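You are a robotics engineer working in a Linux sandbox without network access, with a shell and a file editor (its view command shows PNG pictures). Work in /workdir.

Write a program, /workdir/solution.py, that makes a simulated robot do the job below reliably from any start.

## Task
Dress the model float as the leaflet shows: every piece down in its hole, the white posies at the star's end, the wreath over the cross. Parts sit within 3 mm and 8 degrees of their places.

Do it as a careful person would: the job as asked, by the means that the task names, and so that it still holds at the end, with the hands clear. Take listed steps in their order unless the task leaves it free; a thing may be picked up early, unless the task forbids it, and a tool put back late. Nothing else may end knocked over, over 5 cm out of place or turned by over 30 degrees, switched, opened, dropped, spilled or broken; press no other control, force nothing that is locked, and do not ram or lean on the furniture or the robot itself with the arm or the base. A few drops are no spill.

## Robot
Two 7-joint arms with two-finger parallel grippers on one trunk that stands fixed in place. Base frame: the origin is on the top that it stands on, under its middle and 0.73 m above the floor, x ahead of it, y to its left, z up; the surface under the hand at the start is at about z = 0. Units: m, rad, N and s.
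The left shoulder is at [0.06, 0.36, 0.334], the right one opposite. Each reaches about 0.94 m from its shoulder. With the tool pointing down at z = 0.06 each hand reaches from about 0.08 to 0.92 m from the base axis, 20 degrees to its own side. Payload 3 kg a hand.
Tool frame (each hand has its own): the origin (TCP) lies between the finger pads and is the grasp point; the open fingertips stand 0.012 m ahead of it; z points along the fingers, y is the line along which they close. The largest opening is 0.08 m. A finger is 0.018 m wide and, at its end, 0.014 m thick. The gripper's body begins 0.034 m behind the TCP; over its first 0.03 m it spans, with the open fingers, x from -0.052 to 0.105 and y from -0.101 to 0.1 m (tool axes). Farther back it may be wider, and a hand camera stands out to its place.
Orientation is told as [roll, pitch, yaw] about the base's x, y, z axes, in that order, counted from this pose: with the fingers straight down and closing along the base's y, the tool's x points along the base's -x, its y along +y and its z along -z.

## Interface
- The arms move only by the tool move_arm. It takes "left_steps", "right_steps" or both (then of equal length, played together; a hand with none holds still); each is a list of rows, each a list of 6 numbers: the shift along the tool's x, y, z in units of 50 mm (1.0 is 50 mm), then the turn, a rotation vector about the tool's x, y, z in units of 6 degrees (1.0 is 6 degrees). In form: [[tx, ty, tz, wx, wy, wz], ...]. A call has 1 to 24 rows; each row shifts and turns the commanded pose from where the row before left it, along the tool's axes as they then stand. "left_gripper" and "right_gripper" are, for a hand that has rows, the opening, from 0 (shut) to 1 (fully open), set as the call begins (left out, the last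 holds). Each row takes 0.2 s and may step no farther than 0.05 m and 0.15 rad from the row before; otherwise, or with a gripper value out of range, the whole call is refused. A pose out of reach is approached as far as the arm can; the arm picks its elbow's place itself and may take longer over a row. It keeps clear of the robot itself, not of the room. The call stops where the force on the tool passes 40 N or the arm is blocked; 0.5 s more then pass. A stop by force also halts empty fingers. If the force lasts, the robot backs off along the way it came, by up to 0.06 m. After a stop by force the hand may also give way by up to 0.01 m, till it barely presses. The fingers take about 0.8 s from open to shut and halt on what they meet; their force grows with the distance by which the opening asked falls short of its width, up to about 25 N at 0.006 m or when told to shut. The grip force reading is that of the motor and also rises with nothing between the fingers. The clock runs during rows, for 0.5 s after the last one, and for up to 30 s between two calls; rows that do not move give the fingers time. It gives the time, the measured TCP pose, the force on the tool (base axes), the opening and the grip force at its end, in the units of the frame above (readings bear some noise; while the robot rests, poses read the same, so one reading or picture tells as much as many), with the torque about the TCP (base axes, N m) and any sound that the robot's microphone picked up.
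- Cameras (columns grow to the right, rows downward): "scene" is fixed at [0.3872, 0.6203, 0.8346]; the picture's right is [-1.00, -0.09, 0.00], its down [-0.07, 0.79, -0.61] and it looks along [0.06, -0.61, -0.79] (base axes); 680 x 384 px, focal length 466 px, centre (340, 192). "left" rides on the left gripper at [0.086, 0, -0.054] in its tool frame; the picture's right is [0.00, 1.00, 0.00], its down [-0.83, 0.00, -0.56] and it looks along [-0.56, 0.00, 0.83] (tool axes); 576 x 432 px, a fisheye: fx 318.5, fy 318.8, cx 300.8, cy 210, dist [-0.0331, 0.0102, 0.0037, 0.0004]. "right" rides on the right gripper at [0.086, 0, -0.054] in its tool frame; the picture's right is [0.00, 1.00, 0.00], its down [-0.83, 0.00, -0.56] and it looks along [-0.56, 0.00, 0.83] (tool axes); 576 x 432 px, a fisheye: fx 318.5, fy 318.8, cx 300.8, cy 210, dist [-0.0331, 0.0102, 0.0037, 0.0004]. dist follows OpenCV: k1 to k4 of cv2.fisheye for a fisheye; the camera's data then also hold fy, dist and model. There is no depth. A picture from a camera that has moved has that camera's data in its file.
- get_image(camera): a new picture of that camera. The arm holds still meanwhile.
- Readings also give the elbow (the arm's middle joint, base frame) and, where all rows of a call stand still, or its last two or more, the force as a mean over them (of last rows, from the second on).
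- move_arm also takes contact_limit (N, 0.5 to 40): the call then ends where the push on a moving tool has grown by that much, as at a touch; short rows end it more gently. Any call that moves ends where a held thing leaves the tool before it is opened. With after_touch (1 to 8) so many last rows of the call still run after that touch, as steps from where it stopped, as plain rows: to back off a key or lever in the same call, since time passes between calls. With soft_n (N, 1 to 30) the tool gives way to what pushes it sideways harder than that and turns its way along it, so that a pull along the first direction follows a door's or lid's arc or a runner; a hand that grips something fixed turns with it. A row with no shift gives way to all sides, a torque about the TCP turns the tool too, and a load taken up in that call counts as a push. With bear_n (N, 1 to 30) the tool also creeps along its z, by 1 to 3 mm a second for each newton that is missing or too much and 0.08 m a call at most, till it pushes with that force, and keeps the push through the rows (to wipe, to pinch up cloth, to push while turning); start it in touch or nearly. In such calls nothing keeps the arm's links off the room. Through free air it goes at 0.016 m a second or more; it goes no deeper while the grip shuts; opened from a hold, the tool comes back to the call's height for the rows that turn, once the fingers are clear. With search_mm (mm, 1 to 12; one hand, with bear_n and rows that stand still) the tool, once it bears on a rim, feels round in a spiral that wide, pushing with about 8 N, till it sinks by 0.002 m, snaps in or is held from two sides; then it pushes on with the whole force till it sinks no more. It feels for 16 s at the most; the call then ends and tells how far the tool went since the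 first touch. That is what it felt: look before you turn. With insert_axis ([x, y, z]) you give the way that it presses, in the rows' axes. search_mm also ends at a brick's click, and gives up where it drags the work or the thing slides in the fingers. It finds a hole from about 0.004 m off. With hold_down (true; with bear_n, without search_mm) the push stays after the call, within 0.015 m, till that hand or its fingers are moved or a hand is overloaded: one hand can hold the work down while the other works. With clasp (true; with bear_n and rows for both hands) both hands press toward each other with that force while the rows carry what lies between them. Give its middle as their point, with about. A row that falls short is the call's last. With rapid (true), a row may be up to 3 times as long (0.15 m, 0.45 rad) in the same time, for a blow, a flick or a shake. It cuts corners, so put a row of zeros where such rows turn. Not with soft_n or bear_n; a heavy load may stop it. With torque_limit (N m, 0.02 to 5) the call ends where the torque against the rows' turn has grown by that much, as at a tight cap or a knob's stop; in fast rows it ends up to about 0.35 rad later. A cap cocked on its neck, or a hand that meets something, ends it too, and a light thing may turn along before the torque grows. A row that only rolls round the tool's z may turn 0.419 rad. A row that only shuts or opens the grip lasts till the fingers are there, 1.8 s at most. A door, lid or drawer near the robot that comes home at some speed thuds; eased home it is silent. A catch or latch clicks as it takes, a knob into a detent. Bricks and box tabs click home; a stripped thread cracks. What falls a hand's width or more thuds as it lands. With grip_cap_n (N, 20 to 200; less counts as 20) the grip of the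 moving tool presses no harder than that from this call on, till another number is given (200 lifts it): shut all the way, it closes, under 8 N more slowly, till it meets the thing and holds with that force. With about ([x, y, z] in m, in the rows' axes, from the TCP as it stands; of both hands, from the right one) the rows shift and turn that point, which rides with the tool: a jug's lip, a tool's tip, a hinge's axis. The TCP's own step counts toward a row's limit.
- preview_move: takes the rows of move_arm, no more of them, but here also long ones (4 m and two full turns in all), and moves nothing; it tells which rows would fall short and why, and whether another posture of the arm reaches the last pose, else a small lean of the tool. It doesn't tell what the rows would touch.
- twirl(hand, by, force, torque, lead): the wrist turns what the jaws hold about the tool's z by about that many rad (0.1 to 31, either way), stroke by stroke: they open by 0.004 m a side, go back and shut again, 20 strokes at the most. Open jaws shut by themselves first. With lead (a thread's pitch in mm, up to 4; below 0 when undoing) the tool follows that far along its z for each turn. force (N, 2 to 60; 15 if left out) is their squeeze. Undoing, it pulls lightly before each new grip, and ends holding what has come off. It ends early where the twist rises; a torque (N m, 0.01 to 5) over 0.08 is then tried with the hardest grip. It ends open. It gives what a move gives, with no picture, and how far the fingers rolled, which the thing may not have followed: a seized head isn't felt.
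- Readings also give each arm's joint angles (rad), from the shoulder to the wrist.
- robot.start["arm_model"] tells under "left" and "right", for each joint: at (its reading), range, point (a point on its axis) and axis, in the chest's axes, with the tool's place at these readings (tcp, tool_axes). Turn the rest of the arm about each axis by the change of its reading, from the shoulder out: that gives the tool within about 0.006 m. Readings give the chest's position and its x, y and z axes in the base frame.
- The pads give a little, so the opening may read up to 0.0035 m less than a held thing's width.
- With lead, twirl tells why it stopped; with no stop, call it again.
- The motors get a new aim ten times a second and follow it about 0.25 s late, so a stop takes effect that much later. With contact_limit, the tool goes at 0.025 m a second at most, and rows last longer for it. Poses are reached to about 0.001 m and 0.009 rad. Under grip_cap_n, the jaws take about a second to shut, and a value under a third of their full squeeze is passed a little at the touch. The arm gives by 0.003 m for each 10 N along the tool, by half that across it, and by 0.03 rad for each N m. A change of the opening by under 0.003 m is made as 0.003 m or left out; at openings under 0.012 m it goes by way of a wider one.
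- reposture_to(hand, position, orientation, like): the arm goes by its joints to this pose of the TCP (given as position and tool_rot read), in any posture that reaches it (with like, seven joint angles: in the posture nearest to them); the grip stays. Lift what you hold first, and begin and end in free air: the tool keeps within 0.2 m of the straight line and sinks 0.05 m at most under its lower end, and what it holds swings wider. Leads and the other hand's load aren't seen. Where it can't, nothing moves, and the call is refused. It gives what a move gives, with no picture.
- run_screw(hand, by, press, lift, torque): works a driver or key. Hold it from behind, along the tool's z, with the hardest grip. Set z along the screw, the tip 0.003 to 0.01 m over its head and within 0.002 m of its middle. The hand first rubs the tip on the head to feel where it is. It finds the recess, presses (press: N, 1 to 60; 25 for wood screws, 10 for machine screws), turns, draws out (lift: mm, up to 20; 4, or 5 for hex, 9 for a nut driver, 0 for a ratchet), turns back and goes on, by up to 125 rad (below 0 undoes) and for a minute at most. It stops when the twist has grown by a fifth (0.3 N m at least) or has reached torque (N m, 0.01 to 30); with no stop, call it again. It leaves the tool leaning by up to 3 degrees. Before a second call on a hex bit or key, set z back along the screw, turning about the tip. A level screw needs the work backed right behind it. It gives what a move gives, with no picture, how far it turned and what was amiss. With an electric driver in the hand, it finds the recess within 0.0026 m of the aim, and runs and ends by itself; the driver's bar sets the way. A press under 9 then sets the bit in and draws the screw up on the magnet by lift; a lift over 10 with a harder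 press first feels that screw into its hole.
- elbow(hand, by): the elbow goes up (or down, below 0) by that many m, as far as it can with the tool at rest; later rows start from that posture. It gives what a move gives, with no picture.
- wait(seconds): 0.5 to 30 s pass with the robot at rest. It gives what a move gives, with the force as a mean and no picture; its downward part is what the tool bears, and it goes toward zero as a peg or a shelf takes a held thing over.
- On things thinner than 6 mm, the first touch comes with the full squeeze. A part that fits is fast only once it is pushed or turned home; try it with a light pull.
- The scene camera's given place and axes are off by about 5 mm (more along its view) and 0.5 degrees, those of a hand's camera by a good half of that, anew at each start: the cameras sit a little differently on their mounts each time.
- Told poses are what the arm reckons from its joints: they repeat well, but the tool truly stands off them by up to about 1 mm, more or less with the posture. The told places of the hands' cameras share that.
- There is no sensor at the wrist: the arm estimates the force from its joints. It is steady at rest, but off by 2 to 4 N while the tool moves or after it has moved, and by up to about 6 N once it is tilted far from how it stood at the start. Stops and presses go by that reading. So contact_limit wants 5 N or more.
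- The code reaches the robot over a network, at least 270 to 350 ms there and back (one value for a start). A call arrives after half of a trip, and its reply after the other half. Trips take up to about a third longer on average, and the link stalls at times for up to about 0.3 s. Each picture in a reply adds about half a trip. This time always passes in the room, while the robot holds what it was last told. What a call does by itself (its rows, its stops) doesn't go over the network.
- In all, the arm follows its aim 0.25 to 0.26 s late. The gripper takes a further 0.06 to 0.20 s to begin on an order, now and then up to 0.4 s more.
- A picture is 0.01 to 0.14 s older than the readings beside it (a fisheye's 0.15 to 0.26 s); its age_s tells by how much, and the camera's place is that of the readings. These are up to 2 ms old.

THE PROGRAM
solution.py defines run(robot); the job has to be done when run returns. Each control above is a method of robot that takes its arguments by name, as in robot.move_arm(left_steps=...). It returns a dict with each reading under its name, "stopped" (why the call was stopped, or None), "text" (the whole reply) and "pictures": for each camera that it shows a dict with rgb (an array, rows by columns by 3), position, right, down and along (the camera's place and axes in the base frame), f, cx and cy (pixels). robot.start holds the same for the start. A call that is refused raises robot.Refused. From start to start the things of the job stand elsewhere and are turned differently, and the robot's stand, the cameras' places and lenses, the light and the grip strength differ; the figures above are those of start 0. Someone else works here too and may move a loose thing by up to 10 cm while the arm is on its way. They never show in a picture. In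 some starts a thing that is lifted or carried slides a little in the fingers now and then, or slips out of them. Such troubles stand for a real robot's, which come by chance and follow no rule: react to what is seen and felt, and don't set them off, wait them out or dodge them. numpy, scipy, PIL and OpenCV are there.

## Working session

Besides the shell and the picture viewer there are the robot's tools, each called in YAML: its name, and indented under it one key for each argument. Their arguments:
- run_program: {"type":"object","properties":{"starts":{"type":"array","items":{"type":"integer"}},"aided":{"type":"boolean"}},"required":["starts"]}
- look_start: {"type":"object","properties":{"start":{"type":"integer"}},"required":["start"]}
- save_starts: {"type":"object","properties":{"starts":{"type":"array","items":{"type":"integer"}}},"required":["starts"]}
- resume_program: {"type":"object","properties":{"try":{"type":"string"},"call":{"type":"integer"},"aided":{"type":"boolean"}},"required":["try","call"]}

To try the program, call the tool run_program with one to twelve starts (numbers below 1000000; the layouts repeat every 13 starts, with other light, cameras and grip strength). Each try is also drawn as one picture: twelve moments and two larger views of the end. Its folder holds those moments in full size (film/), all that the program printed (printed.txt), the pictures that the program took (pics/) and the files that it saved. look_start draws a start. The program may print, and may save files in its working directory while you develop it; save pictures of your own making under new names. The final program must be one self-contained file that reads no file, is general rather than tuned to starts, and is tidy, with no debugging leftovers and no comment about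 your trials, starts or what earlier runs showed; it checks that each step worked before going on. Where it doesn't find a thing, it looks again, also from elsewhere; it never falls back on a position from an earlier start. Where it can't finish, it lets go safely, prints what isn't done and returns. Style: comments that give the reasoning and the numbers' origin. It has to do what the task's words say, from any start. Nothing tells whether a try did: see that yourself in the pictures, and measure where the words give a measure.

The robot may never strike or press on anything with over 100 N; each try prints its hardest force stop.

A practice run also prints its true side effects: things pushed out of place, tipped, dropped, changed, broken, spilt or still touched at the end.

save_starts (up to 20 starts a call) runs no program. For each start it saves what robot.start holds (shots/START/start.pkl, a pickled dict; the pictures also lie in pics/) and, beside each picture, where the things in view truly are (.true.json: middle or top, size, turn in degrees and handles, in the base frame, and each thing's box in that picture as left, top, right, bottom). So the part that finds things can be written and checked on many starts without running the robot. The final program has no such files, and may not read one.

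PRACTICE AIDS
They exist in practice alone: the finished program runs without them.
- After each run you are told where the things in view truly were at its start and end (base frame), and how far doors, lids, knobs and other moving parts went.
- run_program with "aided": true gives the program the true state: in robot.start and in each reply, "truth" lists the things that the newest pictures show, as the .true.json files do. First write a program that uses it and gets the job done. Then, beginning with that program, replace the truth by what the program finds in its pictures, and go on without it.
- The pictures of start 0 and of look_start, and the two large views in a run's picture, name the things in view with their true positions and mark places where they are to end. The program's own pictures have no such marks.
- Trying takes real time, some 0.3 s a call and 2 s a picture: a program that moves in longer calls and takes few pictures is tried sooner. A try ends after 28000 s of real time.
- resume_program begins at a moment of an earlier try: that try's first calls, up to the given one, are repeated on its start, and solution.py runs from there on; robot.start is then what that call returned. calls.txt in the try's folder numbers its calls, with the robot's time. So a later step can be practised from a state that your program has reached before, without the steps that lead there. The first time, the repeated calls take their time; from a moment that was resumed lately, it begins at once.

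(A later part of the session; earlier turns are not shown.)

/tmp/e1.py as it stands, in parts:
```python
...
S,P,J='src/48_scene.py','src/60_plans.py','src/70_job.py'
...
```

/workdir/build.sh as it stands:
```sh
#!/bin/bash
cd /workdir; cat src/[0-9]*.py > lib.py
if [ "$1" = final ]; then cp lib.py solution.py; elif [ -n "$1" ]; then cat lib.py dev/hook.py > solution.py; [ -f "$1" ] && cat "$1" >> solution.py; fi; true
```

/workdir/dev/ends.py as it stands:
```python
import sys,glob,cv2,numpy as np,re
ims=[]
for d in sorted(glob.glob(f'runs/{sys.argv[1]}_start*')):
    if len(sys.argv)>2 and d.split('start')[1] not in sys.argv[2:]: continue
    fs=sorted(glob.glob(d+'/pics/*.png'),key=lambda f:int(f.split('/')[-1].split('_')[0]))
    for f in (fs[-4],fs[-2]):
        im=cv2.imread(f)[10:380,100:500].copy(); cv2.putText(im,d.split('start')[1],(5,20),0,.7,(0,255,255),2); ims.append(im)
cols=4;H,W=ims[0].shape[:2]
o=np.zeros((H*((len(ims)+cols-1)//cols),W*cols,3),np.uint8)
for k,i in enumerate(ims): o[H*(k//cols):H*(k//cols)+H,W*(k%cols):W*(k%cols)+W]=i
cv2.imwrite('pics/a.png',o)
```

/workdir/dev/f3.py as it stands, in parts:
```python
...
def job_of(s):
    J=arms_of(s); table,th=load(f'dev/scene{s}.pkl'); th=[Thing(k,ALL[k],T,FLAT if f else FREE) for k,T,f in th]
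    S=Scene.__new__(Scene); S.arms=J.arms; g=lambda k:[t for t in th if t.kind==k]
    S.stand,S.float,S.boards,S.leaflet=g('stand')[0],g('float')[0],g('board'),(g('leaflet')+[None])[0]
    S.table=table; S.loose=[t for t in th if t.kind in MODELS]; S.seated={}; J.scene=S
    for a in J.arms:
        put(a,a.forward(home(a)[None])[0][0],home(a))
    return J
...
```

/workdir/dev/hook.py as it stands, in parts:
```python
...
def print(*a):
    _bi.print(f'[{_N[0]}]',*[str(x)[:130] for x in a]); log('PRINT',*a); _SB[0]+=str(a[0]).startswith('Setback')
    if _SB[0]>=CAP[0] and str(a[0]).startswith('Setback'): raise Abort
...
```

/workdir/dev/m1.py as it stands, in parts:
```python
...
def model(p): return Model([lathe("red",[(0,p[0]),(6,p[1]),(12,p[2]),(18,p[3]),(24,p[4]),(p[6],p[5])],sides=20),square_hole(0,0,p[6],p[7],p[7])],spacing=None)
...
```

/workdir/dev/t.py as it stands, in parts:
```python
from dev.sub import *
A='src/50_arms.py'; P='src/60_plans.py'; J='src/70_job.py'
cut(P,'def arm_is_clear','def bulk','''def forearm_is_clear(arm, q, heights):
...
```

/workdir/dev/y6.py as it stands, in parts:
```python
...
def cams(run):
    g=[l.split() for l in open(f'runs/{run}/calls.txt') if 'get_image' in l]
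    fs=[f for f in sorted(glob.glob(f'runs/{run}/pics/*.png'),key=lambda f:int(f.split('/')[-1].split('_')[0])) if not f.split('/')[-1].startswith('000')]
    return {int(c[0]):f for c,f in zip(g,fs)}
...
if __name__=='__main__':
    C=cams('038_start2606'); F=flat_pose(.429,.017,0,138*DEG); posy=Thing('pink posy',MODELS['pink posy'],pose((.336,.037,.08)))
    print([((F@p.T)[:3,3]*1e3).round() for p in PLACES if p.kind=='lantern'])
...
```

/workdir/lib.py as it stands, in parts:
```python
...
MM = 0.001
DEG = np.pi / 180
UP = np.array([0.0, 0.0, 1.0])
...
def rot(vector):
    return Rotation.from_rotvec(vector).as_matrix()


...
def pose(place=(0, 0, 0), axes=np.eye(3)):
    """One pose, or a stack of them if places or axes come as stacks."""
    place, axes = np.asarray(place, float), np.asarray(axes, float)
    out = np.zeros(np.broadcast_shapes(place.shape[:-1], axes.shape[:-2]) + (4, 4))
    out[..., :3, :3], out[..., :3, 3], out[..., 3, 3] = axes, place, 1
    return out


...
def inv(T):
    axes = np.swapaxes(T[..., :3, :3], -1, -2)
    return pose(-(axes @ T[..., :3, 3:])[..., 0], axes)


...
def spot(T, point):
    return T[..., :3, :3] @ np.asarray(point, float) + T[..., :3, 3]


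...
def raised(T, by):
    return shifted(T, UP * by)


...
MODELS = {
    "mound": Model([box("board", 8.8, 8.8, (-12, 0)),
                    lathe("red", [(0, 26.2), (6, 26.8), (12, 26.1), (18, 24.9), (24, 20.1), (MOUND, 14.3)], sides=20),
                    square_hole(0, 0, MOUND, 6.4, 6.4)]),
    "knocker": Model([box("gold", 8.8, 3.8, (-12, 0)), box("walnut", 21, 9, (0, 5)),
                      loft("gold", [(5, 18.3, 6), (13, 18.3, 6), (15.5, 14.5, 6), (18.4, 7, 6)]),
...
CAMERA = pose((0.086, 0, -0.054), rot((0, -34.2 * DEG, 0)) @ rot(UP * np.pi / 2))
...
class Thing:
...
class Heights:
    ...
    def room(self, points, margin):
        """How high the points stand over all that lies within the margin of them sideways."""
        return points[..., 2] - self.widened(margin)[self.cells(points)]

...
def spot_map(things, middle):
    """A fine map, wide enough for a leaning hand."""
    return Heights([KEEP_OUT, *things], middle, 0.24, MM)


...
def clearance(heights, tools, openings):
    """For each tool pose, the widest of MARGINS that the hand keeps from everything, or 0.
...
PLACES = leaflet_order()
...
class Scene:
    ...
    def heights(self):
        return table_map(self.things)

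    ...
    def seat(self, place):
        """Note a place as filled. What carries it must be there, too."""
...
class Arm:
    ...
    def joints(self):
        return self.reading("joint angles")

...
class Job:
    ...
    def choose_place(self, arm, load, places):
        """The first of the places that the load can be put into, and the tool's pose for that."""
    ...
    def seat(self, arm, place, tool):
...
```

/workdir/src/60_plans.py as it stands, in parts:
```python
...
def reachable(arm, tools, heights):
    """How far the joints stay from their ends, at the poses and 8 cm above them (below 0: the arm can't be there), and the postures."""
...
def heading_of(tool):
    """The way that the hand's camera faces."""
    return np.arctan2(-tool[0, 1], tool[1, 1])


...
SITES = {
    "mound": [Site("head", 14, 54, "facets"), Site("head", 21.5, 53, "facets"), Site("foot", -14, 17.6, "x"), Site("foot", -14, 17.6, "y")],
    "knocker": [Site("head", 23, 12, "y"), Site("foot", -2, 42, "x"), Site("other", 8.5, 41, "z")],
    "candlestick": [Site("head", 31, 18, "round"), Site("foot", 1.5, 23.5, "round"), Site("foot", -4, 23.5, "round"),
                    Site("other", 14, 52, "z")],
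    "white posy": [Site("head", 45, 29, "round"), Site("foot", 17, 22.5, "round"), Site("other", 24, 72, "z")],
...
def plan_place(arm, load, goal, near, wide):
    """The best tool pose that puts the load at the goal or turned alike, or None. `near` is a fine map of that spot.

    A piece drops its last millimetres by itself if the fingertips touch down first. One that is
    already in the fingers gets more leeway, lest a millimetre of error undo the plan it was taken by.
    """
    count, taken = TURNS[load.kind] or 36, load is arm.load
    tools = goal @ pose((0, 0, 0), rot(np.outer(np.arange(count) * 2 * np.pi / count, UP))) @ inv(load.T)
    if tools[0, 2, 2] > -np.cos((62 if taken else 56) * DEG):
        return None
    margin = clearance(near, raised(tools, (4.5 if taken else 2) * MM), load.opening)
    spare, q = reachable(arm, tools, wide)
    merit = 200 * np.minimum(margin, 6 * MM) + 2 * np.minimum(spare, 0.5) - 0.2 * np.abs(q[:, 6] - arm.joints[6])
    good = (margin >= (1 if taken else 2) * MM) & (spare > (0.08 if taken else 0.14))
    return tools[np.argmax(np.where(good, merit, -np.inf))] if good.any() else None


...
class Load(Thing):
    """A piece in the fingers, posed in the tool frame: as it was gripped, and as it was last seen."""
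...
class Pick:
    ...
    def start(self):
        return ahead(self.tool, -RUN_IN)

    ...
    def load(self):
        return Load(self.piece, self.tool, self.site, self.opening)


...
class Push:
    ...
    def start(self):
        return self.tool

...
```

```bash
cd /workdir && export OMP_NUM_THREADS=1 OPENBLAS_NUM_THREADS=1 && cat > dev/y8.py <<'E'
from dev.f3 import *
from dev.y6 import cams,cam
J=job_of(6); S=J.scene
for a in J.arms: a.readings.update({k:v for k,v in load('shots/6/start.pkl').items() if k.startswith(a.side)})
print((S.float.T[:3,3]*1e3).round())
step=next(p.step for p in PLACES if p.kind=='lantern')
for p in PLACES:
    if p.step<step: S.seat(p)
S.loose=[p for p in S.loose if p.kind in('taper','cross','wreath')]
place=min((p for p in PLACES if p.kind=='lantern'),key=lambda p:np.linalg.norm(S.goal(p)[:2,3]-(.282,-.022)))
goal=S.goal(place); C=cams('038_start2606'); arm=J.arms[1]
for c in (641,661):
    T=cam(C[c])@inv(CAMERA); T=pose(goal[:3,3]+UP*.05,T[:3,:3])
    q=reachable(arm,T[None],S.heights())[1][0]; put(arm,T,q)
    L=arm.load=Load(Thing('lantern',MODELS['lantern'],goal),T,SITES['lantern'][0],.035)
    r=J.choose_place(arm,L,[place])
    print(c,'was %.0f'%(heading_of(T)/DEG),'now',None if r is None else '%.0f'%(heading_of(r[1])/DEG),'margin',r and clearance(spot_map(S.things,goal[:3,3]),raised(r[1],.0045)[None],.035),'eye',r and (spot(r[1],CAMERA[:3,3])*1e3).round())
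E
./build.sh && python -m dev.y8
python - <<'E'
from dev.sub import *
sub('src/60_plans.py',"""    merit = 200 * np.minimum(margin, 6 * MM) + 2 * np.minimum(spare, 0.5) - 0.2 * np.abs(q[:, 6] - arm.joints[6])
""","""    # A leaning hand brings its camera down among the pieces, where one may hide the load. The last quarter
    # of the line of sight is left out: it passes what the load is put on.
    sight = np.linspace(spot(tools, CAMERA[:3, 3]), spot(goal, load.model.centre), 20, axis=1)[:, :15]
    hidden = near.room(sight, 3 * MM).min(1) < 0
    merit = 200 * np.minimum(margin, 6 * MM) + 2 * np.minimum(spare, 0.5) - 0.2 * np.abs(q[:, 6] - arm.joints[6]) - 0.7 * hidden
""")
E
./build.sh && python -m dev.y8; diff src/60_plans.py bak/src_run038/60_plans.py
```

```text
[428.  18.   0.]
641 was -93 now -93 margin [0.] eye [286.  69.  82.]
661 was -133 now -93 margin [0.01] eye [287.  78. 107.]
[428.  18.   0.]
641 was -93 now -93 margin [0.] eye [286.  69.  82.]
661 was -133 now -93 margin [0.01] eye [287.  78. 107.]
286,290c286
<     # A leaning hand brings its camera down among the pieces, where one may hide the load. The last quarter
<     # of the line of sight is left out: it passes what the load is put on.
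<     sight = np.linspace(spot(tools, CAMERA[:3, 3]), spot(goal, load.model.centre), 20, axis=1)[:, :15]
<     hidden = near.room(sight, 3 * MM).min(1) < 0
<     merit = 200 * np.minimum(margin, 6 * MM) + 2 * np.minimum(spare, 0.5) - 0.2 * np.abs(q[:, 6] - arm.joints[6]) - 0.7 * hidden
---
>     merit = 200 * np.minimum(margin, 6 * MM) + 2 * np.minimum(spare, 0.5) - 0.2 * np.abs(q[:, 6] - arm.joints[6])
```

```bash
cd /workdir && export OMP_NUM_THREADS=1 OPENBLAS_NUM_THREADS=1 && cat >> dev/y8.py <<'E'
near=spot_map(S.things,goal[:3,3])
for h in (.05,.053,.056):
    T=cam(C[661])@inv(CAMERA); T=pose(goal[:3,3]+(.003,.003,h),T[:3,:3])
    L=arm.load=Load(Thing('lantern',MODELS['lantern'],goal),T,SITES['lantern'][0],.035)
    tools=goal@pose((0,0,0),rot(np.outer(np.arange(36)*2*np.pi/36,UP)))@inv(L.T)
    m=clearance(near,raised(tools,.0045),L.opening); sp,q=reachable(arm,tools,S.heights())
    sight = np.linspace(spot(tools, CAMERA[:3, 3]), spot(goal, L.model.centre), 20, axis=1)[:, :15]
    hid=near.room(sight,.003).min(1)<0
    print(h,[(round(heading_of(t)/DEG),round(a*1e3,1),round(float(b),2),bool(c)) for t,a,b,c in zip(tools,m,sp,hid) if a>0 and b>.08],'->',round(heading_of(J.choose_place(arm,L,[place])[1])/DEG))
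E
python -m dev.y8 | sed 's/np.float64//g'
```

```text
[428.  18.   0.]
641 was -93 now -93 margin [0.] eye [286.  69.  82.]
661 was -133 now -93 margin [0.01] eye [287.  78. 107.]
0.05 [(-103, (3.0), 0.34, False), (-93, (9.0), 0.25, False), (-83, (3.0), 0.16, False)] -> -93
0.053 [(-133, (3.0), 0.63, True), (-103, (4.5), 0.34, False), (-93, (9.0), 0.25, False), (-83, (4.5), 0.16, False)] -> -93
0.056 [(-133, (4.5), 0.63, True), (-123, (3.0), 0.53, True), (-113, (3.0), 0.43, False), (-103, (9.0), 0.34, False), (-93, (9.0), 0.25, False), (-83, (4.5), 0.16, False)] -> -103
```

```bash
cd /workdir && export OMP_NUM_THREADS=1 OPENBLAS_NUM_THREADS=1 && nproc && (for s in 22 12 2 8; do timeout 560 python -m dev.sim $s > /tmp/sim$s.txt 2>&1 & done; wait); tail -n 25 /tmp/sim22.txt /tmp/sim12.txt /tmp/sim2.txt /tmp/sim8.txt | cut -c1-150
```

```text
1
==> /tmp/sim22.txt <==
start 22
   handover candlestick right
   PUSH lantern [-77. -46.   0.]
Setback: the right hand can't get there from its posture.
   PUSH lantern [-71. -56.   0.]
   MOVED lantern [ 49. 150.   0.] tilt 88
   handover candlestick right
   handover lantern right
The float is dressed.
22 robot t 1148 calls 400 repostures 120 cpu 182

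==> /tmp/sim12.txt <==
start 12
   handover knocker right
   handover candlestick right
   MOVED candlestick [ 570. -440.    0.] tilt 94
   handover candlestick right
   PUSH lantern [-78. -45.   0.]
   MOVED lantern [ 42. 156.   0.] tilt 88
   handover lantern right
The float is dressed.
12 robot t 1158 calls 400 repostures 112 cpu 125

==> /tmp/sim2.txt <==
start 2
   handover knocker right
   handover candlestick right
   handover white posy right
   handover pink posy right
   handover lantern right
The float is dressed.
2 robot t 1094 calls 383 repostures 112 cpu 110

==> /tmp/sim8.txt <==
start 8
   handover knocker right
   handover pink posy right
The float is dressed.
8 robot t 990 calls 330 repostures 82 cpu 103
```

```bash
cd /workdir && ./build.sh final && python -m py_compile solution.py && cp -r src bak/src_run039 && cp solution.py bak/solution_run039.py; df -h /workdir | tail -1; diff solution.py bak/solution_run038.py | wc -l
```

```text
/dev/vda        252G   12G   70G  15% /
8
```

run_program:
  starts: [18203,19506,20805,22108,23412,24709,26002,27310,28600,29901,31204,32507]

```text
start 18203: the program ran to its end; ended at 1272 s after 787 calls; force stops 0; side effects: none; picture: runs/039_start18203/film.png
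truly, at the start (base frame, m): model float middle [0.451, 0.031, 0.054], turned -60.0 degrees; white posy middle [0.64, -0.332, 0.013], turned 169.0 degrees; pink posy middle [0.744, -0.237, 0.013], turned 153.0 degrees; brass knocker middle [0.752, -0.068, 0.009], turned -51.0 degrees; gilt candlestick middle [0.703, -0.275, 0.026], turned -49.0 degrees; gilt candlestick middle [0.625, -0.16, 0.034], turned 135.0 degrees; little taper middle [0.581, -0.116, 0.037], turned 135.0 degrees; little lantern middle [0.621, -0.252, 0.054], turned 135.0 degrees; little lantern middle [0.577, -0.208, 0.054], turned 135.0 degrees; little taper middle [0.533, -0.164, 0.037], turned 135.0 degrees; wooden cross middle [0.529, -0.256, 0.076], turned 135.0 degrees; yellow wreath middle [0.356, 0.205, 0.027], turned 135.0 degrees; pink posy middle [0.313, 0.249, 0.044], turned 135.0 degrees; white posy middle [0.269, 0.293, 0.044], turned 135.0 degrees; little taper middle [0.308, 0.157, 0.037], turned 135.0 degrees; gilt candlestick middle [0.264, 0.201, 0.034], turned 135.0 degrees
truly, at the end (base frame, m): model float middle [0.451, 0.031, 0.054], turned -60.0 degrees; white posy middle [0.453, -0.063, 0.104], turned -107.0 degrees; pink posy middle [0.532, -0.018, 0.104], turned -87.0 degrees; brass knocker middle [0.341, -0.031, 0.089], turned 120.0 degrees; gilt candlestick middle [0.372, 0.026, 0.122], turned -7.0 degrees; gilt candlestick middle [0.406, -0.034, 0.122], turned 157.0 degrees; little taper middle [0.372, 0.025, 0.166], turned 164.0 degrees; little lantern middle [0.299, 0.04, 0.114], turned 179.0 degrees; little lantern middle [0.382, -0.104, 0.114], turned 153.0 degrees; little taper middle [0.406, -0.034, 0.166], turned 157.0 degrees; wooden cross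 middle [0.45, 0.031, 0.185], turned 120.0 degrees; yellow wreath middle [0.45, 0.03, 0.228], turned 131.0 degrees; pink posy middle [0.45, 0.126, 0.104], turned 113.0 degrees; white posy middle [0.37, 0.08, 0.104], turned 107.0 degrees; little taper middle [0.531, 0.038, 0.166], turned 126.0 degrees; gilt candlestick middle [0.497, 0.097, 0.122], turned 103.0 degrees
The float is dressed.

start 19506: the program ran to its end; ended at 1469 s after 911 calls; force stops 0; side effects: none; picture: runs/039_start19506/film.png
truly, at the start (base frame, m): model float middle [0.429, 0.018, 0.054], turned 138.0 degrees; white posy middle [0.717, -0.156, 0.044], turned 135.0 degrees; pink posy middle [0.704, -0.24, 0.013], turned -17.0 degrees; brass knocker middle [0.575, -0.025, 0.009], turned 28.0 degrees; gilt candlestick middle [0.647, -0.329, 0.026], turned 178.0 degrees; gilt candlestick middle [0.625, -0.16, 0.034], turned 135.0 degrees; little taper middle [0.581, -0.116, 0.037], turned 135.0 degrees; little lantern middle [0.621, -0.252, 0.054], turned 135.0 degrees; little lantern middle [0.577, -0.208, 0.054], turned 135.0 degrees; little taper middle [0.533, -0.164, 0.037], turned 135.0 degrees; wooden cross middle [0.529, -0.256, 0.076], turned 135.0 degrees; yellow wreath middle [0.353, 0.212, 0.027], turned 137.0 degrees; pink posy middle [0.364, 0.316, 0.013], turned -36.0 degrees; white posy middle [0.3, 0.072, 0.027], turned 147.0 degrees; little taper middle [0.307, 0.162, 0.037], turned 137.0 degrees; gilt candlestick middle [0.261, 0.204, 0.034], turned 137.0 degrees
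truly, at the end (base frame, m): model float middle [0.429, 0.018, 0.054], turned 138.0 degrees; white posy middle [0.521, -0.004, 0.104], turned 157.0 degrees; pink posy middle [0.336, 0.039, 0.104], turned 163.0 degrees; brass knocker middle [0.514, 0.113, 0.089], turned 138.0 degrees; gilt candlestick middle [0.503, 0.049, 0.122], turned -154.0 degrees; gilt candlestick middle [0.452, 0.094, 0.122], turned 167.0 degrees; little taper middle [0.503, 0.049, 0.166], turned 152.0 degrees; little lantern middle [0.576, 0.057, 0.114], turned 150.0 degrees; little lantern middle [0.453, 0.168, 0.114], turned 173.0 degrees; little taper middle [0.452, 0.095, 0.166], turned -179.0 degrees; wooden cross middle [0.429, 0.018, 0.185], turned 138.0 degrees; yellow wreath middle [0.43, 0.018, 0.228], turned 100.0 degrees; pink posy middle [0.46, -0.072, 0.104], turned 71.0 degrees; white posy middle [0.398, 0.107, 0.104], turned 81.0 degrees; little taper middle [0.356, -0.013, 0.166], turned 124.0 degrees; gilt candlestick middle [0.356, -0.013, 0.122], turned 115.0 degrees
Setback: the right hand didn't get to its aim: stopped in row 3 (right hand): the held thing left the tool; the commanded pose is now the measured one.
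Setback: the wreath isn't where it was.
The float is dressed.

start 20805: the program ran to its end; ended at 1348 s after 831 calls; force stops 0; side effects: none; picture: runs/039_start20805/film.png
truly, at the start (base frame, m): model float middle [0.384, -0.036, 0.054], turned 130.0 degrees; white posy middle [0.658, -0.312, 0.013], turned 96.0 degrees; pink posy middle [0.787, -0.203, 0.013], turned -69.0 degrees; brass knocker middle [0.548, -0.065, 0.009], turned -148.0 degrees; gilt candlestick middle [0.669, -0.204, 0.034], turned 135.0 degrees; gilt candlestick middle [0.579, -0.38, 0.026], turned -125.0 degrees; little taper middle [0.581, -0.116, 0.037], turned 135.0 degrees; little lantern middle [0.621, -0.252, 0.054], turned 135.0 degrees; little lantern middle [0.577, -0.208, 0.054], turned 135.0 degrees; little taper middle [0.533, -0.164, 0.037], turned 135.0 degrees; wooden cross middle [0.529, -0.256, 0.076], turned 135.0 degrees; yellow wreath middle [0.354, 0.201, 0.027], turned 136.0 degrees; pink posy middle [0.309, 0.244, 0.044], turned 136.0 degrees; white posy middle [0.265, 0.287, 0.044], turned 136.0 degrees; little taper middle [0.307, 0.152, 0.037], turned 136.0 degrees; gilt candlestick middle [0.262, 0.195, 0.034], turned 136.0 degrees
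truly, at the end (base frame, m): model float middle [0.384, -0.036, 0.054], turned 130.0 degrees; white posy middle [0.366, 0.057, 0.104], turned -16.0 degrees; pink posy middle [0.295, -0.002, 0.104], turned -97.0 degrees; brass knocker middle [0.481, 0.045, 0.089], turned 130.0 degrees; gilt candlestick middle [0.418, 0.036, 0.122], turned 167.0 degrees; gilt candlestick middle [0.461, -0.015, 0.122], turned -82.0 degrees; little taper middle [0.461, -0.016, 0.166], turned 140.0 degrees; little lantern middle [0.535, -0.017, 0.114], turned 153.0 degrees; little lantern middle [0.427, 0.11, 0.114], turned 165.0 degrees; little taper middle [0.418, 0.036, 0.166], turned 147.0 degrees; wooden cross middle [0.383, -0.036, 0.185], turned 131.0 degrees; yellow wreath middle [0.384, -0.037, 0.228], turned 115.0 degrees; pink posy middle [0.403, -0.13, 0.104], turned 99.0 degrees; white posy middle [0.473, -0.07, 0.104], turned 89.0 degrees; little taper middle [0.308, -0.057, 0.166], turned 114.0 degrees; gilt candlestick middle [0.351, -0.108, 0.122], turned 99.0 degrees
The float is dressed.

start 22108: the program ran to its end; ended at 1329 s after 829 calls; force stops 0; side effects: none; picture: runs/039_start22108/film.png
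truly, at the start (base frame, m): model float middle [0.422, -0.003, 0.054], turned -50.0 degrees; white posy middle [0.75, -0.22, 0.013], turned 54.0 degrees; pink posy middle [0.654, -0.295, 0.019], turned 52.0 degrees; brass knocker middle [0.556, -0.053, 0.009], turned 40.0 degrees; gilt candlestick middle [0.73, -0.236, 0.026], turned 95.0 degrees; gilt candlestick middle [0.684, -0.257, 0.026], turned 163.0 degrees; little taper middle [0.581, -0.116, 0.037], turned 135.0 degrees; little lantern middle [0.621, -0.252, 0.054], turned 135.0 degrees; little lantern middle [0.577, -0.208, 0.054], turned 135.0 degrees; little taper middle [0.533, -0.164, 0.037], turned 135.0 degrees; wooden cross middle [0.529, -0.256, 0.076], turned 135.0 degrees; yellow wreath middle [0.356, 0.205, 0.027], turned 135.0 degrees; pink posy middle [0.313, 0.249, 0.044], turned 135.0 degrees; white posy middle [0.269, 0.293, 0.044], turned 135.0 degrees; little taper middle [0.308, 0.157, 0.037], turned 135.0 degrees; gilt candlestick middle [0.264, 0.201, 0.034], turned 135.0 degrees
truly, at the end (base frame, m): model float middle [0.422, -0.003, 0.054], turned -50.0 degrees; white posy middle [0.439, -0.096, 0.104], turned -87.0 degrees; pink posy middle [0.51, -0.038, 0.104], turned 145.0 degrees; brass knocker middle [0.323, -0.084, 0.089], turned -51.0 degrees; gilt candlestick middle [0.345, -0.023, 0.122], turned 130.0 degrees; gilt candlestick middle [0.388, -0.075, 0.122], turned -163.0 degrees; little taper middle [0.388, -0.075, 0.166], turned 153.0 degrees; little lantern middle [0.271, -0.021, 0.114], turned -166.0 degrees; little lantern middle [0.376, -0.149, 0.114], turned 154.0 degrees; little taper middle [0.345, -0.023, 0.166], turned 159.0 degrees; wooden cross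 middle [0.421, -0.004, 0.185], turned 130.0 degrees; yellow wreath middle [0.422, -0.004, 0.228], turned 114.0 degrees; pink posy middle [0.404, 0.089, 0.104], turned 128.0 degrees; white posy middle [0.333, 0.031, 0.104], turned 129.0 degrees; little taper middle [0.498, 0.016, 0.166], turned 112.0 degrees; gilt candlestick middle [0.455, 0.069, 0.122], turned 111.0 degrees
Setback: the hand met something on its way to the mound.
The float is dressed.

start 23412: the program ran to its end; ended at 1405 s after 877 calls; force stops 0; side effects: none; picture: runs/039_start23412/film.png
truly, at the start (base frame, m): model float middle [0.455, 0.01, 0.054], turned -41.0 degrees; white posy middle [0.66, -0.297, 0.013], turned 84.0 degrees; pink posy middle [0.651, -0.383, 0.013], turned 110.0 degrees; brass knocker middle [0.743, -0.083, 0.009], turned 6.0 degrees; gilt candlestick middle [0.669, -0.211, 0.034], turned 133.0 degrees; gilt candlestick middle [0.732, -0.248, 0.026], turned 132.0 degrees; little taper middle [0.585, -0.12, 0.037], turned 133.0 degrees; little lantern middle [0.619, -0.257, 0.054], turned 133.0 degrees; little lantern middle [0.577, -0.212, 0.054], turned 133.0 degrees; little taper middle [0.535, -0.166, 0.037], turned 133.0 degrees; wooden cross middle [0.527, -0.258, 0.076], turned 133.0 degrees; yellow wreath middle [0.356, 0.205, 0.027], turned 135.0 degrees; pink posy middle [0.313, 0.249, 0.044], turned 135.0 degrees; white posy middle [0.351, 0.313, 0.013], turned -79.0 degrees; little taper middle [0.308, 0.157, 0.037], turned 135.0 degrees; gilt candlestick middle [0.057, 0.185, 0.011], turned -149.0 degrees
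truly, at the end (base frame, m): model float middle [0.455, 0.01, 0.054], turned -41.0 degrees; white posy middle [0.488, -0.079, 0.104], turned -137.0 degrees; pink posy middle [0.548, -0.009, 0.104], turned -58.0 degrees; brass knocker middle [0.372, -0.085, 0.089], turned 139.0 degrees; gilt candlestick middle [0.434, -0.067, 0.122], turned 156.0 degrees; gilt candlestick middle [0.382, -0.022, 0.122], turned 158.0 degrees; little taper middle [0.383, -0.022, 0.166], turned 143.0 degrees; little lantern middle [0.31, -0.032, 0.114], turned 171.0 degrees; little lantern middle [0.434, -0.14, 0.114], turned 149.0 degrees; little taper middle [0.435, -0.067, 0.166], turned 151.0 degrees; wooden cross middle [0.456, 0.009, 0.185], turned 139.0 degrees; yellow wreath middle [0.457, 0.01, 0.228], turned 104.0 degrees; pink posy middle [0.422, 0.099, 0.104], turned 115.0 degrees; white posy middle [0.362, 0.029, 0.104], turned 153.0 degrees; little taper middle [0.529, 0.042, 0.166], turned 110.0 degrees; gilt candlestick middle [0.528, 0.042, 0.122], turned -109.0 degrees
Setback: the knocker doesn't go into its place.
The float is dressed.

start 24709: the program ran to its end; ended at 2825 s after 1602 calls; force stops 0; side effects: none; picture: runs/039_start24709/film.png
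truly, at the start (base frame, m): model float middle [0.417, -0.004, 0.054], turned -28.0 degrees; white posy middle [0.717, -0.156, 0.044], turned 135.0 degrees; pink posy middle [0.673, -0.112, 0.044], turned 135.0 degrees; brass knocker middle [0.629, -0.068, 0.029], turned 135.0 degrees; gilt candlestick middle [0.654, -0.305, 0.026], turned -41.0 degrees; gilt candlestick middle [0.73, -0.252, 0.011], turned 48.0 degrees; little taper middle [0.581, -0.116, 0.037], turned 135.0 degrees; little lantern middle [0.621, -0.252, 0.054], turned 135.0 degrees; little lantern middle [0.577, -0.208, 0.054], turned 135.0 degrees; little taper middle [0.533, -0.164, 0.037], turned 135.0 degrees; wooden cross middle [0.529, -0.256, 0.076], turned 135.0 degrees; yellow wreath middle [0.356, 0.205, 0.027], turned 135.0 degrees; pink posy middle [0.313, 0.249, 0.044], turned 135.0 degrees; white posy middle [0.269, 0.293, 0.044], turned 135.0 degrees; little taper middle [0.308, 0.157, 0.037], turned 135.0 degrees; gilt candlestick middle [0.264, 0.201, 0.034], turned 135.0 degrees
truly, at the end (base frame, m): model float middle [0.417, -0.004, 0.054], turned -28.0 degrees; white posy middle [0.323, -0.006, 0.104], turned 176.0 degrees; pink posy middle [0.366, 0.075, 0.104], turned 162.0 degrees; brass knocker middle [0.358, -0.116, 0.089], turned 152.0 degrees; gilt candlestick middle [0.354, -0.052, 0.122], turned 16.0 degrees; gilt candlestick middle [0.422, 0.075, 0.122], turned 79.0 degrees; little taper middle [0.354, -0.052, 0.166], turned 151.0 degrees; little lantern middle [0.285, -0.078, 0.114], turned 177.0 degrees; little lantern middle [0.431, -0.155, 0.114], turned 146.0 degrees; little taper middle [0.414, -0.084, 0.166], turned 138.0 degrees; wooden cross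 middle [0.418, -0.004, 0.185], turned 151.0 degrees; yellow wreath middle [0.417, -0.002, 0.228], turned 110.0 degrees; pink posy middle [0.513, -0.004, 0.104], turned 104.0 degrees; white posy middle [0.469, -0.084, 0.104], turned 96.0 degrees; little taper middle [0.48, 0.043, 0.166], turned 125.0 degrees; gilt candlestick middle [0.413, -0.084, 0.122], turned 103.0 degrees
Setback: the right hand didn't get to its aim: stopped in row 3 (right hand): the held thing left the tool; the commanded pose is now the measured one.
Setback: the fingers didn't close on the candlestick as they should.
Setback: the board isn't where it was.
Setback: the cross has slid in the fingers.
Setback: the cross has slid in the fingers.
Setback: the fingers didn't close on the lantern as they should.
Setback: the lantern isn't where it was.
Setback: the left hand can't get there from its posture.
Setback: the left hand can't get there from its posture.
Setback: the lantern doesn't go into its place.
The float is dressed.

start 26002: the program ran to its end; ended at 1332 s after 815 calls; force stops 0; side effects: none; picture: runs/039_start26002/film.png
truly, at the start (base frame, m): model float middle [0.399, -0.036, 0.054], turned 150.0 degrees; white posy middle [0.684, -0.294, 0.013], turned 168.0 degrees; pink posy middle [0.657, -0.346, 0.013], turned -99.0 degrees; brass knocker middle [0.69, -0.004, 0.009], turned -42.0 degrees; gilt candlestick middle [0.736, -0.223, 0.026], turned -63.0 degrees; gilt candlestick middle [0.765, -0.188, 0.026], turned -125.0 degrees; little taper middle [0.581, -0.116, 0.037], turned 135.0 degrees; little lantern middle [0.621, -0.252, 0.054], turned 135.0 degrees; little lantern middle [0.577, -0.208, 0.054], turned 135.0 degrees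; little taper middle [0.533, -0.164, 0.037], turned 135.0 degrees; wooden cross middle [0.529, -0.256, 0.076], turned 135.0 degrees; yellow wreath middle [0.346, 0.19, 0.027], turned 133.0 degrees; pink posy middle [0.304, 0.235, 0.044], turned 133.0 degrees; white posy middle [0.261, 0.28, 0.044], turned 133.0 degrees; little taper middle [0.296, 0.143, 0.037], turned 133.0 degrees; gilt candlestick middle [0.254, 0.189, 0.034], turned 133.0 degrees
truly, at the end (base frame, m): model float middle [0.399, -0.036, 0.054], turned 150.0 degrees; white posy middle [0.351, 0.045, 0.104], turned 154.0 degrees; pink posy middle [0.304, -0.033, 0.104], turned -117.0 degrees; brass knocker middle [0.463, 0.074, 0.089], turned -30.0 degrees; gilt candlestick middle [0.465, 0.01, 0.122], turned -29.0 degrees; gilt candlestick middle [0.406, 0.044, 0.122], turned -84.0 degrees; little taper middle [0.465, 0.009, 0.166], turned 146.0 degrees; little lantern middle [0.535, 0.032, 0.114], turned 174.0 degrees; little lantern middle [0.392, 0.116, 0.114], turned 169.0 degrees; little taper middle [0.406, 0.044, 0.166], turned 155.0 degrees; wooden cross middle [0.399, -0.036, 0.185], turned 150.0 degrees; yellow wreath middle [0.398, -0.036, 0.228], turned 104.0 degrees; pink posy middle [0.448, -0.118, 0.104], turned 86.0 degrees; white posy middle [0.494, -0.038, 0.104], turned 89.0 degrees; little taper middle [0.334, -0.081, 0.166], turned 95.0 degrees; gilt candlestick middle [0.393, -0.115, 0.122], turned 90.0 degrees
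The float is dressed.

start 27310: the program ran to its end; ended at 1430 s after 886 calls; force stops 0; side effects: none; picture: runs/039_start27310/film.png
truly, at the start (base frame, m): model float middle [0.433, 0.01, 0.054], turned 143.0 degrees; white posy middle [0.793, -0.169, 0.013], turned 142.0 degrees; pink posy middle [0.677, -0.269, 0.013], turned 130.0 degrees; brass knocker middle [0.754, -0.06, 0.009], turned -61.0 degrees; gilt candlestick middle [0.758, -0.201, 0.026], turned -106.0 degrees; gilt candlestick middle [0.558, -0.388, 0.026], turned 104.0 degrees; little taper middle [0.581, -0.116, 0.037], turned 135.0 degrees; little lantern middle [0.621, -0.252, 0.054], turned 135.0 degrees; little lantern middle [0.462, -0.164, 0.047], turned -122.0 degrees; little taper middle [0.533, -0.164, 0.037], turned 135.0 degrees; wooden cross middle [0.529, -0.256, 0.076], turned 135.0 degrees; yellow wreath middle [0.356, 0.205, 0.027], turned 135.0 degrees; pink posy middle [0.313, 0.249, 0.044], turned 135.0 degrees; white posy middle [0.269, 0.293, 0.044], turned 135.0 degrees; little taper middle [0.308, 0.157, 0.037], turned 135.0 degrees; gilt candlestick middle [0.264, 0.201, 0.034], turned 135.0 degrees
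truly, at the end (base frame, m): model float middle [0.433, 0.01, 0.054], turned 143.0 degrees; white posy middle [0.394, 0.096, 0.104], turned -163.0 degrees; pink posy middle [0.339, 0.023, 0.104], turned -82.0 degrees; brass knocker middle [0.508, 0.112, 0.089], turned -36.0 degrees; gilt candlestick middle [0.448, 0.089, 0.122], turned -65.0 degrees; gilt candlestick middle [0.503, 0.047, 0.122], turned 152.0 degrees; little taper middle [0.503, 0.047, 0.166], turned 147.0 degrees; little lantern middle [0.575, 0.062, 0.114], turned 167.0 degrees; little lantern middle [0.423, -0.141, 0.114], turned -138.0 degrees; little taper middle [0.363, -0.027, 0.166], turned 155.0 degrees; wooden cross middle [0.433, 0.01, 0.185], turned 144.0 degrees; yellow wreath middle [0.433, 0.01, 0.228], turned 128.0 degrees; pink posy middle [0.472, -0.076, 0.104], turned 104.0 degrees; white posy middle [0.527, -0.002, 0.104], turned 86.0 degrees; little taper middle [0.417, -0.068, 0.166], turned 92.0 degrees; gilt candlestick middle [0.417, -0.067, 0.122], turned 96.0 degrees
Setback: the knocker isn't where the right hand should hold it.
The float is dressed.

start 28600: the program ran to its end; ended at 1352 s after 881 calls; force stops 0; side effects: none; picture: runs/039_start28600/film.png
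truly, at the start (base frame, m): model float middle [0.446, -0.024, 0.054], turned 136.0 degrees; white posy middle [0.717, -0.156, 0.044], turned 135.0 degrees; pink posy middle [0.661, -0.347, 0.013], turned 97.0 degrees; brass knocker middle [0.629, -0.068, 0.029], turned 135.0 degrees; gilt candlestick middle [0.669, -0.204, 0.034], turned 135.0 degrees; gilt candlestick middle [0.777, -0.211, 0.026], turned 21.0 degrees; little taper middle [0.581, -0.116, 0.037], turned 135.0 degrees; little lantern middle [0.621, -0.252, 0.054], turned 135.0 degrees; little lantern middle [0.577, -0.208, 0.054], turned 135.0 degrees; little taper middle [0.533, -0.164, 0.037], turned 135.0 degrees; wooden cross middle [0.529, -0.256, 0.076], turned 135.0 degrees; yellow wreath middle [0.334, 0.187, 0.027], turned 132.0 degrees; pink posy middle [0.292, 0.233, 0.044], turned 132.0 degrees; white posy middle [0.25, 0.279, 0.044], turned 132.0 degrees; little taper middle [0.283, 0.142, 0.037], turned 132.0 degrees; gilt candlestick middle [0.242, 0.188, 0.034], turned 132.0 degrees
truly, at the end (base frame, m): model float middle [0.446, -0.024, 0.054], turned 136.0 degrees; white posy middle [0.419, 0.067, 0.104], turned 130.0 degrees; pink posy middle [0.355, 0.002, 0.104], turned 39.0 degrees; brass knocker middle [0.535, 0.067, 0.089], turned 135.0 degrees; gilt candlestick middle [0.472, 0.052, 0.122], turned 161.0 degrees; gilt candlestick middle [0.521, 0.004, 0.122], turned 42.0 degrees; little taper middle [0.521, 0.004, 0.166], turned 140.0 degrees; little lantern middle [0.595, 0.009, 0.114], turned 147.0 degrees; little lantern middle [0.475, 0.125, 0.114], turned 170.0 degrees; little taper middle [0.472, 0.051, 0.166], turned 143.0 degrees; wooden cross middle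 [0.446, -0.025, 0.185], turned 136.0 degrees; yellow wreath middle [0.446, -0.025, 0.228], turned 107.0 degrees; pink posy middle [0.473, -0.115, 0.104], turned 88.0 degrees; white posy middle [0.538, -0.049, 0.104], turned 77.0 degrees; little taper middle [0.371, -0.052, 0.166], turned 97.0 degrees; gilt candlestick middle [0.42, -0.099, 0.122], turned 86.0 degrees
Setback: the knocker has slipped out of the fingers.
Setback: the right hand didn't get to its aim: stopped in row 5 (right hand): the held thing left the tool; the commanded pose is now the measured one.
The float is dressed.

start 29901: the program ran to its end; ended at 1224 s after 814 calls; force stops 0; side effects: none; picture: runs/039_start29901/film.png
truly, at the start (base frame, m): model float middle [0.406, -0.005, 0.054], turned 134.0 degrees; white posy middle [0.685, -0.256, 0.013], turned -24.0 degrees; pink posy middle [0.649, -0.331, 0.013], turned -177.0 degrees; brass knocker middle [0.629, -0.068, 0.029], turned 135.0 degrees; gilt candlestick middle [0.572, -0.386, 0.011], turned 26.0 degrees; gilt candlestick middle [0.738, -0.237, 0.026], turned -144.0 degrees; little taper middle [0.581, -0.116, 0.037], turned 135.0 degrees; little lantern middle [0.621, -0.252, 0.054], turned 135.0 degrees; little lantern middle [0.577, -0.208, 0.054], turned 135.0 degrees; little taper middle [0.533, -0.164, 0.037], turned 135.0 degrees; wooden cross middle [0.529, -0.256, 0.076], turned 135.0 degrees; yellow wreath middle [0.356, 0.205, 0.027], turned 135.0 degrees; pink posy middle [0.313, 0.249, 0.044], turned 135.0 degrees; little taper middle [0.308, 0.157, 0.037], turned 135.0 degrees; gilt candlestick middle [0.12, 0.204, 0.026], turned 58.0 degrees; little taper middle [0.26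, 0.109, 0.037], turned 135.0 degrees
truly, at the end (base frame, m): model float middle [0.406, -0.006, 0.054], turned 135.0 degrees; white posy middle [0.38, 0.085, 0.104], turned 123.0 degrees; pink posy middle [0.315, 0.021, 0.104], turned -132.0 degrees; brass knocker middle [0.497, 0.084, 0.089], turned 133.0 degrees; gilt candlestick middle [0.331, -0.032, 0.122], turned -144.0 degrees; gilt candlestick middle [0.481, 0.021, 0.122], turned -118.0 degrees; little taper middle [0.433, 0.069, 0.166], turned 161.0 degrees; little lantern middle [0.554, 0.024, 0.114], turned 166.0 degrees; little lantern middle [0.438, 0.142, 0.114], turned 175.0 degrees; little taper middle [0.481, 0.021, 0.166], turned 156.0 degrees; wooden cross middle [0.406, -0.006, 0.185], turned 134.0 degrees; yellow wreath middle [0.407, -0.006, 0.228], turned 125.0 degrees; pink posy middle [0.432, -0.097, 0.104], turned 85.0 degrees; white posy middle [0.498, -0.033, 0.104], turned 82.0 degrees; little taper middle [0.378, -0.08, 0.166], turned 100.0 degrees; gilt candlestick middle [0.433, 0.069, 0.122], turned 22.0 degrees
The float is dressed.

start 31204: the program ran to its end; ended at 1204 s after 765 calls; force stops 0; side effects: none; picture: runs/039_start31204/film.png
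truly, at the start (base frame, m): model float middle [0.434, 0.013, 0.054], turned 140.0 degrees; white posy middle [0.663, -0.297, 0.013], turned -63.0 degrees; pink posy middle [0.601, -0.369, 0.013], turned 38.0 degrees; brass knocker middle [0.629, -0.068, 0.029], turned 135.0 degrees; gilt candlestick middle [0.718, -0.261, 0.026], turned -135.0 degrees; gilt candlestick middle [0.765, -0.197, 0.026], turned 179.0 degrees; little taper middle [0.581, -0.116, 0.037], turned 135.0 degrees; little lantern middle [0.621, -0.252, 0.054], turned 135.0 degrees; little lantern middle [0.456, -0.161, 0.041], turned -101.0 degrees; little taper middle [0.533, -0.164, 0.037], turned 135.0 degrees; wooden cross middle [0.529, -0.256, 0.076], turned 135.0 degrees; yellow wreath middle [0.355, 0.175, 0.027], turned 136.0 degrees; pink posy middle [0.31, 0.218, 0.044], turned 136.0 degrees; white posy middle [0.26, 0.387, 0.013], turned 139.0 degrees; little taper middle [0.308, 0.126, 0.037], turned 136.0 degrees; gilt candlestick middle [0.181, 0.261, 0.026], turned -58.0 degrees
truly, at the end (base frame, m): model float middle [0.434, 0.013, 0.054], turned 140.0 degrees; white posy middle [0.401, 0.102, 0.104], turned 153.0 degrees; pink posy middle [0.341, 0.032, 0.104], turned -37.0 degrees; brass knocker middle [0.516, 0.11, 0.089], turned 140.0 degrees; gilt candlestick middle [0.506, 0.046, 0.122], turned -96.0 degrees; gilt candlestick middle [0.454, 0.09, 0.122], turned -138.0 degrees; little taper middle [0.506, 0.046, 0.166], turned 146.0 degrees; little lantern middle [0.579, 0.056, 0.114], turned 165.0 degrees; little lantern middle [0.288, -0.03, 0.114], turned -135.0 degrees; little taper middle [0.454, 0.089, 0.166], turned 145.0 degrees; wooden cross middle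 [0.433, 0.013, 0.185], turned 140.0 degrees; yellow wreath middle [0.434, 0.013, 0.228], turned 139.0 degrees; pink posy middle [0.467, -0.075, 0.104], turned 87.0 degrees; white posy middle [0.527, -0.006, 0.104], turned -95.0 degrees; little taper middle [0.361, -0.02, 0.166], turned 115.0 degrees; gilt candlestick middle [0.361, -0.019, 0.122], turned -59.0 degrees
The float is dressed.

start 32507: the program ran to its end; ended at 1348 s after 868 calls; force stops 0; side effects: none; picture: runs/039_start32507/film.png
truly, at the start (base frame, m): model float middle [0.42, 0.043, 0.054], turned 132.0 degrees; white posy middle [0.732, -0.217, 0.013], turned 134.0 degrees; pink posy middle [0.666, -0.123, 0.044], turned 138.0 degrees; brass knocker middle [0.62, -0.082, 0.029], turned 138.0 degrees; gilt candlestick middle [0.67, -0.313, 0.026], turned -131.0 degrees; gilt candlestick middle [0.696, -0.248, 0.026], turned 165.0 degrees; little taper middle [0.574, -0.132, 0.037], turned 138.0 degrees; little lantern middle [0.621, -0.266, 0.054], turned 138.0 degrees; little lantern middle [0.575, -0.224, 0.054], turned 138.0 degrees; little taper middle [0.529, -0.183, 0.037], turned 138.0 degrees; wooden cross middle [0.53, -0.275, 0.076], turned 138.0 degrees; yellow wreath middle [0.356, 0.205, 0.027], turned 135.0 degrees; pink posy middle [0.313, 0.249, 0.044], turned 135.0 degrees; white posy middle [0.269, 0.293, 0.044], turned 135.0 degrees; little taper middle [0.308, 0.157, 0.037], turned 135.0 degrees; gilt candlestick middle [0.264, 0.201, 0.034], turned 135.0 degrees
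truly, at the end (base frame, m): model float middle [0.42, 0.043, 0.054], turned 132.0 degrees; white posy middle [0.399, 0.135, 0.104], turned -34.0 degrees; pink posy middle [0.441, -0.05, 0.104], turned 145.0 degrees; brass knocker middle [0.515, 0.127, 0.089], turned 132.0 degrees; gilt candlestick middle [0.496, 0.066, 0.122], turned -88.0 degrees; gilt candlestick middle [0.45, 0.115, 0.122], turned -151.0 degrees; little taper middle [0.496, 0.066, 0.166], turned 150.0 degrees; little lantern middle [0.57, 0.065, 0.114], turned 172.0 degrees; little lantern middle [0.46, 0.189, 0.114], turned 172.0 degrees; little taper middle [0.45, 0.115, 0.166], turned 165.0 degrees; wooden cross middle [0.42, 0.044, 0.185], turned 132.0 degrees; yellow wreath middle [0.42, 0.044, 0.228], turned 119.0 degrees; pink posy middle [0.33, 0.073, 0.104], turned 138.0 degrees; white posy middle [0.509, 0.011, 0.104], turned 88.0 degrees; little taper middle [0.389, -0.031, 0.166], turned 127.0 degrees; gilt candlestick middle [0.389, -0.031, 0.122], turned 102.0 degrees
Setback: the right hand didn't get to its aim: stopped (right hand): the held thing left the tool; the commanded pose is now the measured one.
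The float is dressed.
```

```bash
cd /workdir; cat dev/meas038.py | cut -c1-260 | head -40; python dev/ends.py 039
```

```text
from lib import *
K=dict(w='white posy',p='pink posy',k='knocker',c='candlestick',t='taper',l='lantern',x='cross',r='wreath')
D='''2606 429 17 138|w 522 -4|p 336 37|k 514 112 137|c 503 48|c 452 94|t 503 48|l 575 57|l 452 167|t 406 -58|x 429 17 139|r 430 17|p 460 -72|w 397 107|t 356 -14|c 406 -59
3905 384 -36 130|w 366 56|p 296 -3|k 481 46 -50|c 418 36|c 461 -16|t 462 -16|l 535 -17|l 428 109|t 351 -110|x 384 -37 130|r 384 -37|p 403 -129|w 473 -71|t 308 -58|c 351 -109
5208 422 -3 -50|w 439 -97|p 510 -38|k 324 -84 -50|c 344 -23|c 388 -75|t 344 -23|l 272 -20|l 376 -148|t 388 -75|x 422 -4 129|r 422 -3|p 404 91|w 333 31|t 499 16|c 456 69
6512 455 10 -41|w 488 -79|p 548 -9|k 372 -86 140|c 434 -66|c 383 -22|t 383 -23|l 309 -31|l 436 -140|t 435 -67|x 456 10 139|r 457 11|p 423 99|w 363 30|t 528 42|c 528 43
7809 417 -4 -28|w 323 -6|p 366 75|k 358 -116 152|c 353 -52|c 421 75|t 353 -52|l 284 -77|l 430 -156|t 482 44|x 418 -5 152|r 417 -4|p 512 -3|w 468 -84|t 421 75|c 413 -84
9102 399 -36 150|w 351 46|p 304 -34|k 463 74 -30|c 465 10|c 406 44|t 465 9|l 534 32|l 391 116|t 406 44|x 400 -35 150|r 400 -34|p 447 -117|w 494 -37|t 333 -81|c 392 -115
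10410 433 10 143|w 394 97|p 339 23|k 508 112 143|c 449 88|c 503 48|t 503 48|l 575 62|l 423 -141|t 363 -27|x 432 10 144|r 432 10|p 472 -76|w 527 -2|t 417 -67|c 417 -67
11700 446 -24 136|w 538 -48|p 355 2|k 535 67 136|c 521 5|c 372 -52|t 521 4|l 593 9|l 475 125|t 473 52|x 445 -24 135|r 446 -23|p 473 -114|w 419 66|t 371 -52|c 472 52
13001 406 -5 135|w 381 86|p 315 22|k 497 83 135|c 330 -32|c 481 20|t 433 69|l 554 24|l 438 142|t 482 21|x 406 -6 135|r 406 -5|p 432 -97|w 497 -32|t 379 -80|c 433 70
14304 434 13 140|w 400 102|p 341 32|k 516 110 140|c 507 46|c 454 90|t 506 46|l 579 56|l 288 -29|t 413 -63|x 433 13 139|r 434 14|p 467 -75|w 527 -6|t 454 90|c 361 -19
15607 420 43 132|w 399 135|p 440 -50|k 515 127 132|c 451 116|c 496 66|t 496 66|l 570 66|l 459 190|t 451 115|x 419 42 131|r 420 43|p 330 73|w 509 11|t 389 -30|c 389 -31
16911 413 -17 124|w 498 -60|p 422 -112|k 519 55 -55|c 455 52|c 492 -5|t 492 -6|l 566 -14|l 471 122|t 455 51|x 413 -17 124|r 413 -17|p 328 25|w 404 77|t 335 -31|c 373 -85'''
for line in D.split('\n'):
    h,*ps=[x.split() for x in line.split('|')]; x,y,a=map(float,h[1:]); F=flat_pose(x*MM,y*MM,0,a*DEG)
    e=[(min(np.linalg.norm((F@q.T)[:2,3]/MM-(float(p[1]),float(p[2]))) for q in PLACES if q.kind==K[p[0]]),K[p[0]]) for p in ps]
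    print(h[0],'worst %.1f mm (%s)'%max(e),'turn',max(abs((float(p[3])-a+90)%180-90) for p in ps if len(p)>3))
```

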